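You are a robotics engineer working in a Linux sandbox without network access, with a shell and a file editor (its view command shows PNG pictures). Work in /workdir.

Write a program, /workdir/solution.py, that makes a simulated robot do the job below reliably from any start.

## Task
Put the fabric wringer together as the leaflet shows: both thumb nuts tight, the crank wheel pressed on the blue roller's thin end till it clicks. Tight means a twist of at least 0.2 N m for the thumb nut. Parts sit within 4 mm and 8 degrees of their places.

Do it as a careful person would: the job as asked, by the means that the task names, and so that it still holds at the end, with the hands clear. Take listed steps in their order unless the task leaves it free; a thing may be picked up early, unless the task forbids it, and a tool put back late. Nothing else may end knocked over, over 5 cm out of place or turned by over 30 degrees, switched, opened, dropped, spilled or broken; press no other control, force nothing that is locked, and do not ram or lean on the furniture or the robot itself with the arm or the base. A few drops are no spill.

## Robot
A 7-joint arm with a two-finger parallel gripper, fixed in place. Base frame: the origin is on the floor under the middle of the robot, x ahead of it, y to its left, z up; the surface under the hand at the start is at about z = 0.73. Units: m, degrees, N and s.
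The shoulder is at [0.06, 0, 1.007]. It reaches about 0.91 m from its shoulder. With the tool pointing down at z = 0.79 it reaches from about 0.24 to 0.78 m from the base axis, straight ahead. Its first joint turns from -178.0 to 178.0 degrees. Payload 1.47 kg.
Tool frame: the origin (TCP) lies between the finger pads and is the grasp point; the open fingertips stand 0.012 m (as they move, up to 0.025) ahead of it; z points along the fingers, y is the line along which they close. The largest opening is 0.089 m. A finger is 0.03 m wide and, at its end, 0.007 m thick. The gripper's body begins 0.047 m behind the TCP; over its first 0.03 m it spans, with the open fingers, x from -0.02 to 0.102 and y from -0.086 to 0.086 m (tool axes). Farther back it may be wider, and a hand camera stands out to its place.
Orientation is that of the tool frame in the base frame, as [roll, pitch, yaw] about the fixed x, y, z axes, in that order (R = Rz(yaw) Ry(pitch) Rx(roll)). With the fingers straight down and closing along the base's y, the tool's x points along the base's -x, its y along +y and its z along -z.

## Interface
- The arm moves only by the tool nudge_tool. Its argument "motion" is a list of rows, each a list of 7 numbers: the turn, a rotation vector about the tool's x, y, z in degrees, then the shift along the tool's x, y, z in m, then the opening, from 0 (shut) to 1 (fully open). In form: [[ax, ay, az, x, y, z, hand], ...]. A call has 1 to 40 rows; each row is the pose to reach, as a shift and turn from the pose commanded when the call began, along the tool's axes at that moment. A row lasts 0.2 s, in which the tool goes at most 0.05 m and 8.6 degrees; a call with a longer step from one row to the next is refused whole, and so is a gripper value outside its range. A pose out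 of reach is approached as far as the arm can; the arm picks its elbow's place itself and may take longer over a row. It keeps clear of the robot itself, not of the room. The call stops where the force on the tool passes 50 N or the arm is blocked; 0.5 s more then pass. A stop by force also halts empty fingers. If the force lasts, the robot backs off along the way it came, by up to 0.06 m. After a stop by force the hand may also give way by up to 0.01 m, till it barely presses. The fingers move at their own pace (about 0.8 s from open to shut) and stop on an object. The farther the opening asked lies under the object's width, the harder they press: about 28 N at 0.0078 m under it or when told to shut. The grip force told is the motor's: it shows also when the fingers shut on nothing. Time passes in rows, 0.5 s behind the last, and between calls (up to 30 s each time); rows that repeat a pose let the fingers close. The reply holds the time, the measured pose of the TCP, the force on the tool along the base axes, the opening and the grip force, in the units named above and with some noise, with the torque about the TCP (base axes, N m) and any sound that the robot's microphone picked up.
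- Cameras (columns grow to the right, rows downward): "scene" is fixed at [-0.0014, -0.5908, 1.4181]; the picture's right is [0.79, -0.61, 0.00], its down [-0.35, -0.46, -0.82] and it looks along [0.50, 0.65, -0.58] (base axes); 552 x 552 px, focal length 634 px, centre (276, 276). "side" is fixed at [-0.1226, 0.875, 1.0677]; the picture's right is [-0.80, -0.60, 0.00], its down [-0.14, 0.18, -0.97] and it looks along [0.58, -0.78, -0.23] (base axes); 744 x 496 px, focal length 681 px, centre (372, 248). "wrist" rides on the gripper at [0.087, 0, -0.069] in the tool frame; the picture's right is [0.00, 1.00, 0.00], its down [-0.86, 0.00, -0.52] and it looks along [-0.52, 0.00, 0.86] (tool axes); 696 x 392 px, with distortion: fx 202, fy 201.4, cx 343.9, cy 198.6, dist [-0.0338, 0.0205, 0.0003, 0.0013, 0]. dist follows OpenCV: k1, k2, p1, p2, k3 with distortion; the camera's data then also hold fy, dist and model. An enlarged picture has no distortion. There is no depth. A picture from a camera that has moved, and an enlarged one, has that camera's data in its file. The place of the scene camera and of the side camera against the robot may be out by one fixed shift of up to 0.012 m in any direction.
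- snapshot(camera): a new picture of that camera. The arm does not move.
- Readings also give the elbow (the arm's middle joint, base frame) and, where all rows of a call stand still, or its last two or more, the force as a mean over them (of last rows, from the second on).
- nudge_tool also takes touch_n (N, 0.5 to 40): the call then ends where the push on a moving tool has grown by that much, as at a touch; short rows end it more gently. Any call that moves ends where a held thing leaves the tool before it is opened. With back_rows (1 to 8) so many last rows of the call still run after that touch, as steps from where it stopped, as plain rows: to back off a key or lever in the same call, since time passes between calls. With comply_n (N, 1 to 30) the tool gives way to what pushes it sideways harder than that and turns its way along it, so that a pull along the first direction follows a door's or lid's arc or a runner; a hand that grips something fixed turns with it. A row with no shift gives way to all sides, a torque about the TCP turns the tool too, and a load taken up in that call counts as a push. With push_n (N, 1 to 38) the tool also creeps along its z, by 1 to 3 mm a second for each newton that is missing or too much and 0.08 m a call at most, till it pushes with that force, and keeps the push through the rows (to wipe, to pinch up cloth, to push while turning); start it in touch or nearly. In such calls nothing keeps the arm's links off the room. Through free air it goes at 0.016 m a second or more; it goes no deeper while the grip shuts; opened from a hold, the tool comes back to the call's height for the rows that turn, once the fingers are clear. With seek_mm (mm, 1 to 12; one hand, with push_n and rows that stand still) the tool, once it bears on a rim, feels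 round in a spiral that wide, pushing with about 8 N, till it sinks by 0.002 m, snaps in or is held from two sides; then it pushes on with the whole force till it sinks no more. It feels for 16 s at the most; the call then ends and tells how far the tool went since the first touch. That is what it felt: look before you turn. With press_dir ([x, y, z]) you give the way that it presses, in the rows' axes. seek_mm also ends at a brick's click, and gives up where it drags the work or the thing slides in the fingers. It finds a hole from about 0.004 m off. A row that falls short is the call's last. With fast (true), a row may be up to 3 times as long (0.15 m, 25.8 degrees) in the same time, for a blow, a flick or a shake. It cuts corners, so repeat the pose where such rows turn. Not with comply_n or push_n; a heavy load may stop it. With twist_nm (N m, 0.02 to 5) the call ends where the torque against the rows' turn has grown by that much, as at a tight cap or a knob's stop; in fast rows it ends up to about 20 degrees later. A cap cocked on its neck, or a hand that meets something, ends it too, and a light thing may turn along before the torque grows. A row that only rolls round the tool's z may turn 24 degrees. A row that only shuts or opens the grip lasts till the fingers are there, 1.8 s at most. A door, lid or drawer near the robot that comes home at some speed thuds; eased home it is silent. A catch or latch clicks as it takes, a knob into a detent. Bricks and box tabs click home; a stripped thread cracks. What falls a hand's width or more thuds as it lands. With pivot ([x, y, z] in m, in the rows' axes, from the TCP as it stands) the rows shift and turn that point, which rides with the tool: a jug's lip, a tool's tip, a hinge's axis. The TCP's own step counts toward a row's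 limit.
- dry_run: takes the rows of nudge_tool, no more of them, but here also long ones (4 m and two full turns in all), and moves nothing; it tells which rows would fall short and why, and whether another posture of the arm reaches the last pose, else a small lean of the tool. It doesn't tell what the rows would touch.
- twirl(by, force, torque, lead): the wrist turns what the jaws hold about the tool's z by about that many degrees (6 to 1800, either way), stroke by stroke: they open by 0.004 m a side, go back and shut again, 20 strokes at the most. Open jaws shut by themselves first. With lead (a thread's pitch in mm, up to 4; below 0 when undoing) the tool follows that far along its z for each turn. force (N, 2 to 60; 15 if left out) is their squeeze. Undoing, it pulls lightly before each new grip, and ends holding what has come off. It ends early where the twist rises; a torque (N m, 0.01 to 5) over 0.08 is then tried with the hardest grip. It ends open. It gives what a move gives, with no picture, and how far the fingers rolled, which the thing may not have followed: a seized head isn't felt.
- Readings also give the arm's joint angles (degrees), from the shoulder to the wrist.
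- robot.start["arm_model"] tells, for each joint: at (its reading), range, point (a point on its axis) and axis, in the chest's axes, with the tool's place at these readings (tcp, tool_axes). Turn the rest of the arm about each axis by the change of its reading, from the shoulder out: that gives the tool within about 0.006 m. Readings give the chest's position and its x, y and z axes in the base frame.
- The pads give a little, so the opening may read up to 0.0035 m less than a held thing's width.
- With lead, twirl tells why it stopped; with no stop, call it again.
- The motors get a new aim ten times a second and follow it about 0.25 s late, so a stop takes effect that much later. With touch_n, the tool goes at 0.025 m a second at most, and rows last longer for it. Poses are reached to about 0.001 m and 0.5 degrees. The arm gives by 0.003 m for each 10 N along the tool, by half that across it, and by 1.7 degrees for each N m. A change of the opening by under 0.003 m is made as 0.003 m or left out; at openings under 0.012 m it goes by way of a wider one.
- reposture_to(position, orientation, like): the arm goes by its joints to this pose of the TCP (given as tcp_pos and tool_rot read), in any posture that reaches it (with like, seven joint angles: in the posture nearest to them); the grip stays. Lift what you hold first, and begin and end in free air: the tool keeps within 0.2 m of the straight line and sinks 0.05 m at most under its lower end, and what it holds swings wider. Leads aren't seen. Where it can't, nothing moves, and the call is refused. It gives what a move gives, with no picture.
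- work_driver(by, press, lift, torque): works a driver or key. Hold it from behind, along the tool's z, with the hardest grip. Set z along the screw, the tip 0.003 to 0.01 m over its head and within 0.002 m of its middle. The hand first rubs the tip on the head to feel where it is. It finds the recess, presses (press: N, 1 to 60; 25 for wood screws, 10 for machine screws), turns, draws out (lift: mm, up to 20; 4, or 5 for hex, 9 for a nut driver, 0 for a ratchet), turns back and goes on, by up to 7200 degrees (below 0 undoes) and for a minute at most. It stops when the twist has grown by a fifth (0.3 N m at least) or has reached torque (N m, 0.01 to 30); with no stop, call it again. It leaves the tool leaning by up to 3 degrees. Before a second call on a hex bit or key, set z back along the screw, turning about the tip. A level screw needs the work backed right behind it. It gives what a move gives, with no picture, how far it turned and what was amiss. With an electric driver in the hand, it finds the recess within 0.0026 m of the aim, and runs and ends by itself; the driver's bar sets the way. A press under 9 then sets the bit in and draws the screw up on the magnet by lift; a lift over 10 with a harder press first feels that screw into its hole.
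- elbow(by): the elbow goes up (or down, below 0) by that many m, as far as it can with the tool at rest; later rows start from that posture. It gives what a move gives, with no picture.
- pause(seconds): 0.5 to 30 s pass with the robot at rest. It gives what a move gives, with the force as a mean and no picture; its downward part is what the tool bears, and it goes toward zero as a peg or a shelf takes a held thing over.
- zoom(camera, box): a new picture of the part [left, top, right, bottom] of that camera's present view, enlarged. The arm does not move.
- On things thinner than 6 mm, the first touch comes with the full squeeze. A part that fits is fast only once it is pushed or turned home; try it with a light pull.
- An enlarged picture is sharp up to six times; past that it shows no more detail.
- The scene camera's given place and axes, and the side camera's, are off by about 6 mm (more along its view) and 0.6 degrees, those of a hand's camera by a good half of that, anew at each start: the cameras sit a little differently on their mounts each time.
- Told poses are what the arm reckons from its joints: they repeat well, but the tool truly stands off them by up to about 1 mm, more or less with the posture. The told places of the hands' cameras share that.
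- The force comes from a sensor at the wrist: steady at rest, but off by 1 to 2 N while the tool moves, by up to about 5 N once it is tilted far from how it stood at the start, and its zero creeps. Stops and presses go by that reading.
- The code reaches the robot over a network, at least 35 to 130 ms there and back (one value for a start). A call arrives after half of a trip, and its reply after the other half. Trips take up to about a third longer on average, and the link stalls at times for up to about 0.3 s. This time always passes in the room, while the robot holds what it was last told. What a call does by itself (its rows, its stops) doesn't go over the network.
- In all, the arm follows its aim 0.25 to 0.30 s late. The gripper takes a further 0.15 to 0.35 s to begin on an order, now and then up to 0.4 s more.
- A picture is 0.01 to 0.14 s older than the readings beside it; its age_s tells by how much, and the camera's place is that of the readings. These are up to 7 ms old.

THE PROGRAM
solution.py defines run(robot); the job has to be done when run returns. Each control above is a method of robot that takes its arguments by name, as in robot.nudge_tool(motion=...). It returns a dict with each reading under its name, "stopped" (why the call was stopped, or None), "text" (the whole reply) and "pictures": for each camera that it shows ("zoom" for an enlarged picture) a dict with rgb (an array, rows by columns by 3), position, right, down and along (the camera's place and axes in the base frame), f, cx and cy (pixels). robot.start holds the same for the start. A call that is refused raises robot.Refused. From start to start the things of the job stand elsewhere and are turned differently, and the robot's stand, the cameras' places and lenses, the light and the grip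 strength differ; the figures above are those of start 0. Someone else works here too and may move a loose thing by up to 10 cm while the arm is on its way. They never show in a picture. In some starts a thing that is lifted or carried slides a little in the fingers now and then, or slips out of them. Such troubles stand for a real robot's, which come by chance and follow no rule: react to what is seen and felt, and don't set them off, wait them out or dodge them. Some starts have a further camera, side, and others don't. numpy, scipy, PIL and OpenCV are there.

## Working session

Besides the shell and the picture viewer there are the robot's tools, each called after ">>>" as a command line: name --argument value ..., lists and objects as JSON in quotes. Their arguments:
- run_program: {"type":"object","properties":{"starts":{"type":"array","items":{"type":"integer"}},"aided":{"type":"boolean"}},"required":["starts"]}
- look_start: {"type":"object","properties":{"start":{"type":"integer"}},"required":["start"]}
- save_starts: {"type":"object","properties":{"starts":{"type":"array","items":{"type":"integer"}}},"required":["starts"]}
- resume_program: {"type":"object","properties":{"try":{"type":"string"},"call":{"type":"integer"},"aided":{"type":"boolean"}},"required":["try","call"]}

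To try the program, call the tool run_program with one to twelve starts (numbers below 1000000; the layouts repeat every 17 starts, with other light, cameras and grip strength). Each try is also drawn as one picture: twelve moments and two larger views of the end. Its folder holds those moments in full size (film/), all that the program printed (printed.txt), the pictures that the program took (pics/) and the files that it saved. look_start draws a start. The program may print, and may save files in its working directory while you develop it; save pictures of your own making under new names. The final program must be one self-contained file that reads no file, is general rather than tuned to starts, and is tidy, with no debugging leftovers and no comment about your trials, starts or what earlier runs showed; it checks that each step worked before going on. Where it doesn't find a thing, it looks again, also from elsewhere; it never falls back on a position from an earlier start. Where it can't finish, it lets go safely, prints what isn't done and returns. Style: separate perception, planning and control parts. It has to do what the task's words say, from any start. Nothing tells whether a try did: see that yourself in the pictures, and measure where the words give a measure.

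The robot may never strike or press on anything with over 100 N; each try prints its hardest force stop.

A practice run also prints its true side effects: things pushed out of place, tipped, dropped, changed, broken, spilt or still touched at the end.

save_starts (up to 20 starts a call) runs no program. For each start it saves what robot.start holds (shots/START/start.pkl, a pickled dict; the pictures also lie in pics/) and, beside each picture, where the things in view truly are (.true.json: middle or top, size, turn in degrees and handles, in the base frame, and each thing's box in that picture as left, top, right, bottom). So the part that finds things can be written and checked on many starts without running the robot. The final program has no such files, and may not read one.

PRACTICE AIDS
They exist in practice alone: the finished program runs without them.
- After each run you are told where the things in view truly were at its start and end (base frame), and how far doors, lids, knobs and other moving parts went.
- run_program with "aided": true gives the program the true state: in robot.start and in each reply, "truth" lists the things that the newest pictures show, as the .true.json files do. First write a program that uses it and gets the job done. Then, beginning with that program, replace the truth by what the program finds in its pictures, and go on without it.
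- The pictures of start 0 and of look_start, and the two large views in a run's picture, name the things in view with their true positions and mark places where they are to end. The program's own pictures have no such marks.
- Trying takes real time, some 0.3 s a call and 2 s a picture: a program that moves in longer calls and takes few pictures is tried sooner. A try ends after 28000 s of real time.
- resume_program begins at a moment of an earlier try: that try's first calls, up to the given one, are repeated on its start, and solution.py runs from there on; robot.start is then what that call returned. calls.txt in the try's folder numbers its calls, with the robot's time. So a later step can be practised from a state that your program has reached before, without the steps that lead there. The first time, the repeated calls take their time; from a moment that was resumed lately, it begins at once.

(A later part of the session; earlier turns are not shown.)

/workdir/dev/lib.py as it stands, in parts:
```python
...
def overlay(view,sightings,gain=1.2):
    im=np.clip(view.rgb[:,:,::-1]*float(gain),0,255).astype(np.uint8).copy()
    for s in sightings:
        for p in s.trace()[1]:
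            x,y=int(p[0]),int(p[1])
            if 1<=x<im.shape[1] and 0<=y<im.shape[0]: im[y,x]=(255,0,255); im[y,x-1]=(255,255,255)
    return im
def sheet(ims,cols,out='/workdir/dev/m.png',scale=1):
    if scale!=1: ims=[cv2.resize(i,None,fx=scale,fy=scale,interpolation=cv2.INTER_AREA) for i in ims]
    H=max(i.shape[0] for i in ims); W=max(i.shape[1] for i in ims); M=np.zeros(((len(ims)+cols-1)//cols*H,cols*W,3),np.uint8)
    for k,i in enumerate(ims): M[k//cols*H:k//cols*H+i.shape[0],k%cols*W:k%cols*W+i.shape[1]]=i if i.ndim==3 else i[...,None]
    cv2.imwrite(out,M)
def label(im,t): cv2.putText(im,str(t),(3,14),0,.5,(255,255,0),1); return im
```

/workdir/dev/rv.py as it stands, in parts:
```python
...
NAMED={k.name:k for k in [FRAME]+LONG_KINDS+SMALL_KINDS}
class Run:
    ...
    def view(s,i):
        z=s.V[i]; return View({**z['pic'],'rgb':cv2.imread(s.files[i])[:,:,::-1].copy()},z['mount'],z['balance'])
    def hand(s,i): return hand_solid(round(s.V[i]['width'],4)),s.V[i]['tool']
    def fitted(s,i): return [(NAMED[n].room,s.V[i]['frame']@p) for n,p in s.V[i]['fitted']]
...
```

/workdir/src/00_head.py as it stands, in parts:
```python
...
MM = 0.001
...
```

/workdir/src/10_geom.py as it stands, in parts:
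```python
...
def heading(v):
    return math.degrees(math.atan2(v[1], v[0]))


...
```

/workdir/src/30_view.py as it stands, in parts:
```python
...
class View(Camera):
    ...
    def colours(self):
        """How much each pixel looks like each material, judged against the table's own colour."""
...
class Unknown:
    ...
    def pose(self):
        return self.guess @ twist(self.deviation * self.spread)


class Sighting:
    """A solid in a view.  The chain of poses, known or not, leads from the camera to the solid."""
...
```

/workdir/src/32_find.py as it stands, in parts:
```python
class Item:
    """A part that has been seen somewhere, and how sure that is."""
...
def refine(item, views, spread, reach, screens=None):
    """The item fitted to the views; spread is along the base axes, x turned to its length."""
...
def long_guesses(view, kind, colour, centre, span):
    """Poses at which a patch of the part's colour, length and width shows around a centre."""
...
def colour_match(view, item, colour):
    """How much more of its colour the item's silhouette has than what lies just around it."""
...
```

View /workdir/dev/m.png

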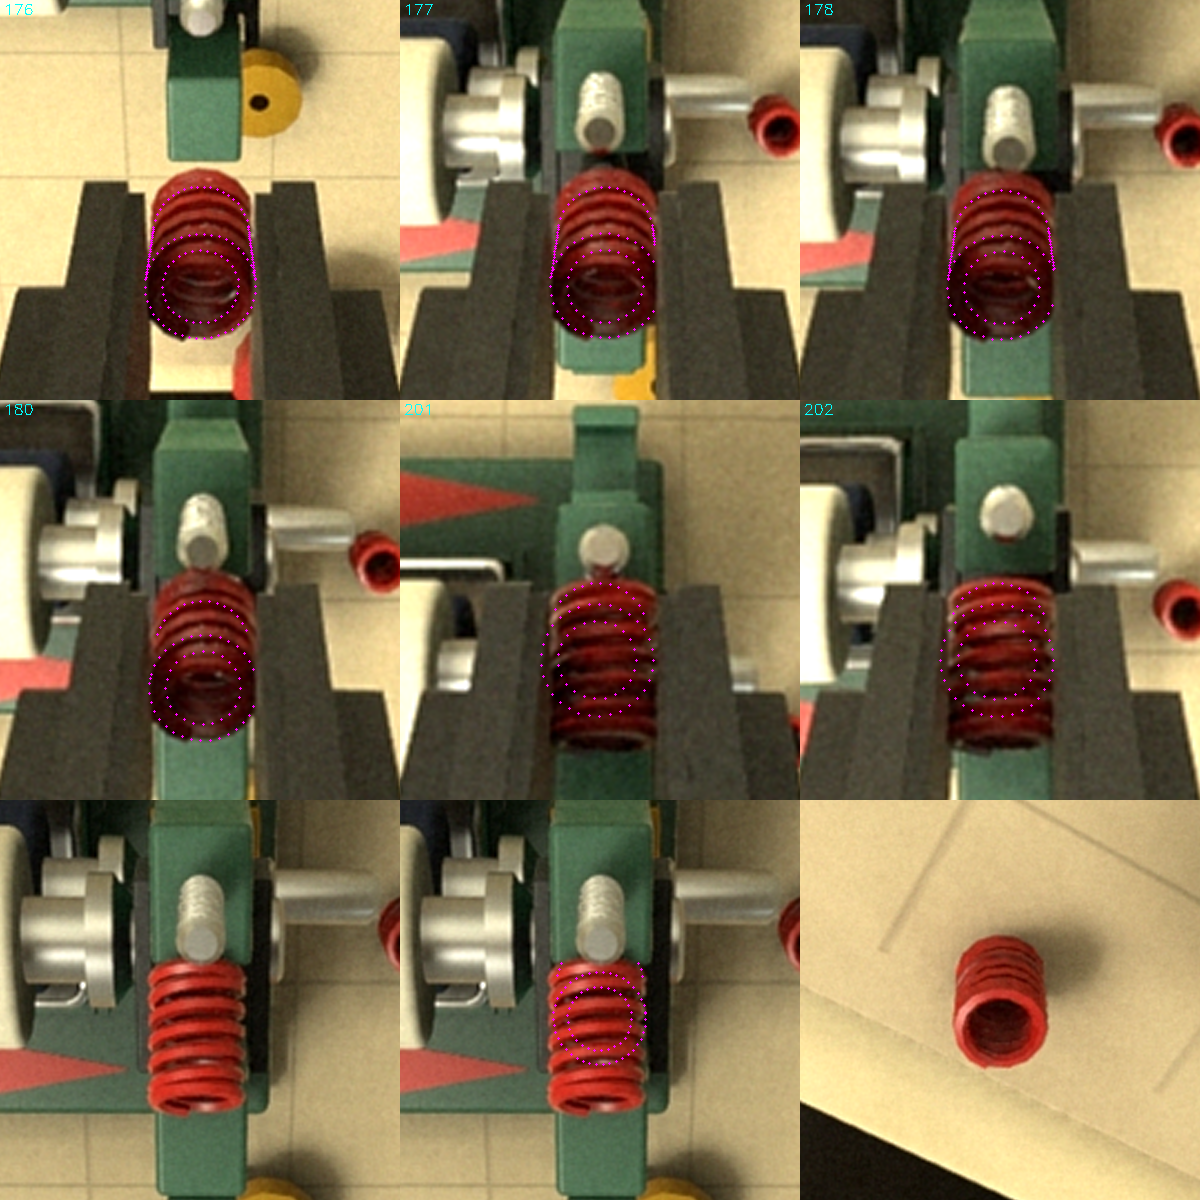

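```bash
cd /workdir && head -34 runs/016_start0/log.txt | cut -c1-200; cat > dev/q6.py <<'EOF'
exec(open('/workdir/dev/rv.py').read())
R=Run('016')
sheet([label(R.view(i).rgb[:,:,::-1].copy(),f"{i} {R.V[i]['by']}") for i in range(0,15)],3,scale=0.6)
EOF
OMP_NUM_THREADS=1 python dev/q6.py
```

```text
1 3s   reposture [-21.  -22.2  -0.1 121.8   0.1  65.6  -0.3]
5 7s   find
6 9s   reposture [ 23.6 -22.3   0.4 121.8   0.2  65.7  -0.2]
10 11s   find
11 14s   reposture [-63.8 -22.5  -1.9 122.1  -0.9  65.4   0.5]
15 19s   find frame77 frame57
24 32s calib [-2.3  1.1  0.5][-0.2  0.   0.1] [498.6 101.8 735.1]
28 42s   feel True from [-0.3  0.4  0.1] at [-0.3  0.  41.7] off [-0.3  0.  22.7] F [-0.7  0.   0.7] T [-1. -1.  0.] w 0.0196
29 43s touch [-2.3 -0.3  2.8][-0.2  0.   0.1] [498.6 101.8 737.8]
32 47s   find pan87 rod60 rod47
32 47s   find wheel86
32 47s   find nut87 nut81 block79 bearing71 spring67 nut50 block42
35 53s   find bar77 pan74 rod57
35 53s   find wheel82
35 53s   find nut83 nut75 block72 block70 bearing68 bearing66 spring65 spring54
38 58s   find
38 58s   find
38 58s   find block81 nut81 bearing79 bearing74 spring64 block63
41 63s   find bar91 roller53 roller51
41 63s   find
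41 63s   find block80 nut59 spring43
44 68s   find rod72 rod70 pan69 rod48 roller40
44 68s   find
44 68s   find nut77 bearing64 block51 spring48 block45 block44 spring41
47 74s   find pan72 rod42
47 74s   find wheel94
47 74s   find nut84 nut80 block78 spring74 block70 bearing65 bearing58 spring55 block48
50 79s   find rod45
50 79s   find wheel87
50 79s   find nut89 bearing85 nut84 block75 spring71 block62 bearing55 spring54
53 85s   find bar97 roller65
53 85s   find
53 85s   find bearing76 block75
53 85s survey bar97 wheel94 nut89 pan87 bearing85 nut84 block81 block78 bearing74 spring74 rod72 rod70 roller65 spring64 roller53
```

View /workdir/dev/m.png

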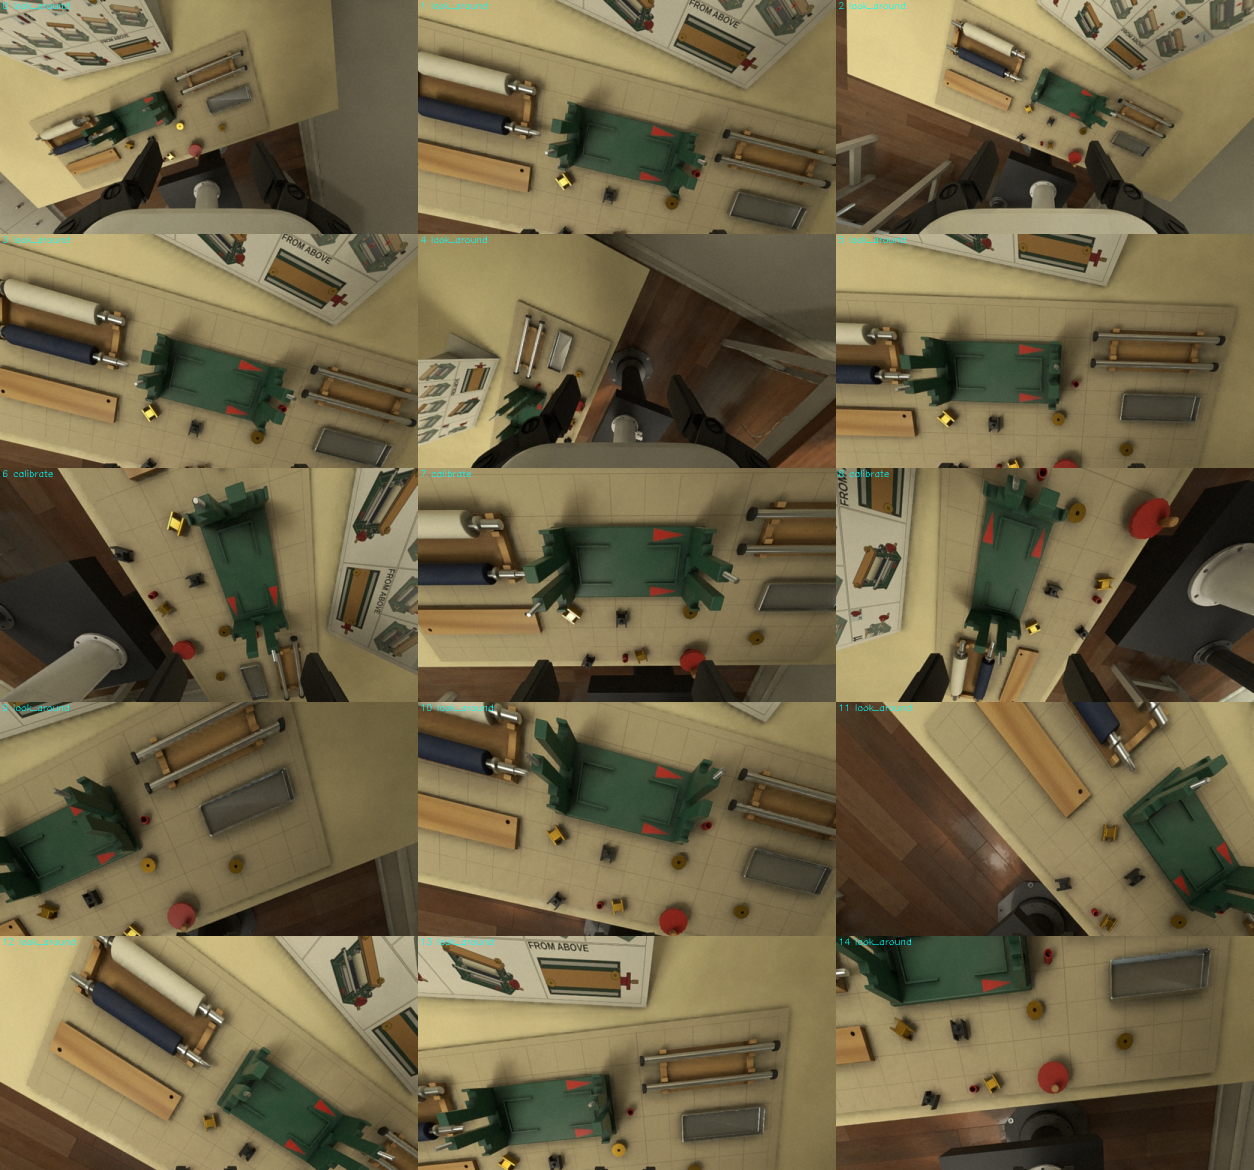

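```bash
cd /workdir && cat > dev/q6.py <<'EOF'
exec(open('/workdir/dev/rv.py').read())
R=Run('016'); ims=[]
for i in (1,3,5):
    v=R.view(i); c=np.array([.49,.1,.73])
    for g in long_guesses(v,FRAME,v.colours['green'],c,0.5)[:2]:
        it=refine(Item(FRAME,g),[v],(5,5,6,0,0,3),7*MM,[[R.hand(i)]])
        print(i,g[:3,3]*1e3,heading(g[:3,0]),'->',it.pose[:3,3]*1e3,round(heading(it.pose[:3,0]),1),it.merit,colour_match(v,it,v.colours['green']))
    ims+=[overlay(v,[Sighting.of(v,*it.body)])]
v=R.view(12); c=np.array([.5,.35,.7378])
for k in (BLUE_ROLLER,WHITE_ROLLER):
    for g in long_guesses(v,k,v.colours[k.colour],c,0.8)[:2]:
        it=refine(Item(k,g),[v],(5,5,2,0,0,3),7*MM,[[R.hand(12)]])
        print(k.name,g[:3,3]*1e3,'->',it.pose[:3,3]*1e3,round(heading(it.pose[:3,2]),1),it.merit,it.share,colour_match(v,it,v.colours[k.colour]))
    ims+=[overlay(v,[Sighting.of(v,*it.body)])]
ims+=[(np.dstack([v.colours['blue'],v.colours['green'],v.colours['white']])*255).astype(np.uint8)]
sheet(ims,2)
EOF
OMP_NUM_THREADS=1 python dev/q6.py; cat dev/f1.py
```

```text
1 [496.25 133.75 730.  ] 90.0 -> [495.6  132.76 729.99] 89.9 0.2891751562636784 0.5771746635437012
1 [496.25 133.75 730.  ] -90.00000000000001 -> [495.67 132.8  729.81] -90.2 0.28590555871799733 0.577778160572052
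3 [496.25 131.25 730.  ] 90.0 -> [497.34 129.91 735.85] 91.1 0.31203321176122756 0.5621217489242554
3 [496.25 131.25 730.  ] -90.00000000000001 -> [497.37 130.35 727.56] -89.0 0.2889419331397978 0.5579195618629456
5 [496.25 103.75 730.  ] 90.0 -> [497.01 103.89 734.95] 89.7 0.7930183018210085 0.8960735201835632
5 [496.25 103.75 730.  ] -90.00000000000001 -> [497.03 103.88 734.97] -90.3 0.8422046058667977 0.8965901136398315
blue roller [488.75 411.25 762.8 ] -> [489.49 408.04 761.31] 89.8 0.7876120594435493 0.9614035087719298 0.8658576011657715
blue roller [488.75 411.25 762.8 ] -> [489.5  408.18 761.02] -90.2 0.8284703825515375 0.9523809523809523 0.8662521243095398
white roller [561.25 413.75 762.8 ] -> [561.67 412.25 762.51] 89.8 0.463517920176789 0.7923875432525952 0.810653805732727
white roller [708.53 204.34 762.8 ] -> [708.83 202.83 762.93] 79.5 0.33053580148766926 0.6134751773049646 0.5094280242919922
exec(open('/workdir/dev/lib.py').read())
Ms=pickle.load(open('/workdir/dev/mounts.pkl','rb')); PP=pickle.load(open('/workdir/dev/poses.pkl','rb'))
cv2.setNumThreads(1)
for s in map(int,sys.argv[1:]):
    J=load(s); T=[Item(KIND[t['name']],p) for t,p in zip(J['truth'],PP[s])]; t0=time.time()
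    V=[View(pic(z),Ms[s]) for z in J['log'] if z['name']=='survey']; H=[(hand_solid(z['w']),np.array(z['tool'])) for z in J['log'] if z['name']=='survey']
    C=[v.ground(*v.size/2,0.739) for v in V]
    w=View(pic(J['log'][0])); fr=find(w,[FRAME],T[0].pose[:3,3]+[.02,.02,0],0.5)
    big=sifted([i for v,c,h in zip(V,C,H) for i in find(v,LONG_KINDS,c,0.8,[T[0].body,h])])
    sm=sifted([i for v,c,h in zip(V,C,H) for i in find(v,SMALL_KINDS,c,0.8,[T[0].body,h]+[b.body for b in big])])
    out=[]; seen=set(); worst={}
    for i in fr+big+sm:
        c=[(np.linalg.norm(t.middle-i.middle),j) for j,t in enumerate(T) if t.kind is i.kind]; d,j=min(c)
        ang=min(angle_between((i.pose@l)[:3,2 if i.kind.round else 0],T[j].pose[:3,2 if i.kind.round else 0]) for l in i.kind.likenesses)
        if d<0.012:
            seen.add(j); worst[i.kind.name]=min(worst.get(i.kind.name,1),i.merit)
            if d>(0.005 if i.kind is not FRAME else .008) or ang>5: out.append(f'[{i.kind.name} d={d*1e3:.1f} a={ang:.0f}]')
        else: out.append(f'FALSE {i.kind.name} {i.merit:.2f} {(apply(inverse(np.array(J["M"])),i.middle)*1e3).round()[:2]}')
    out+=[f'MISS {t.kind.name} {(apply(inverse(np.array(J["M"])),t.middle)*1e3).round()[:2]}' for j,t in enumerate(T) if j not in seen]
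    print(s,f'{time.time()-t0:.0f}s',' '.join(f'{k.name.split()[-1][:3]}{worst.get(k.name,0)*100:.0f}' for k in [FRAME]+LONG_KINDS+SMALL_KINDS),*out,flush=True)
```

View /workdir/dev/m.png

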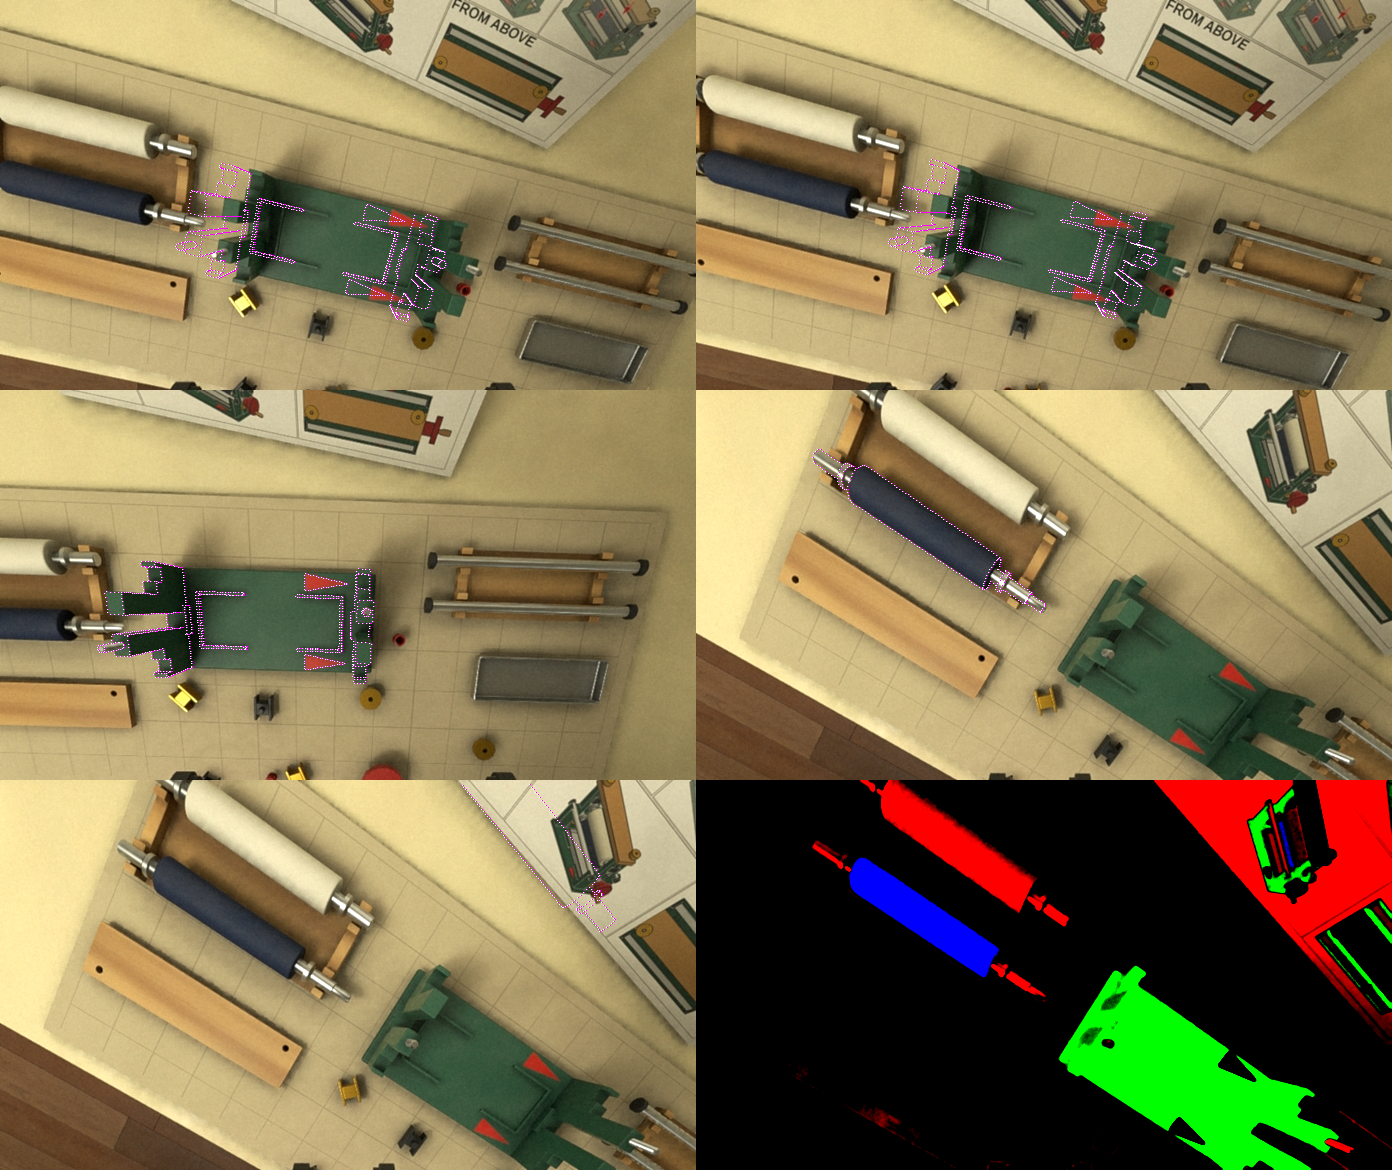

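```bash
cd /workdir && cat > dev/q6.py <<'EOF'
exec(open('/workdir/dev/rv.py').read())
R=Run('016'); ims=[]
I=[i for i,z in enumerate(R.V) if z['by']=='confirm' and i>203][:2]
for i in I:
    v=R.view(i); z=R.V[i]; its=[Item(NAMED[n],p,m) for n,p,m in z['loose'] if n=='spring']; print(i,[(t.pose[:3,3]*1e3,t.pose[2,2],t.merit) for t in its])
    it=its[0]; scr=[R.hand(i),(FRAME.solid,z['frame'])]+R.fitted(i)
    s=Sighting.of(v,*it.body,screens=scr); print(s.share)
    ims+=[overlay(v,[s])]
sheet(ims,2)
EOF
OMP_NUM_THREADS=1 python dev/q6.py
```

```text
204 [(array([483.67, -50.12, 738.11]), np.float64(0.9997294221810759), 0.7358158976069566)]
0.0
215 [(array([483.17, -50.38, 737.72]), np.float64(0.9999996657931463), 0.41)]
0.0
```

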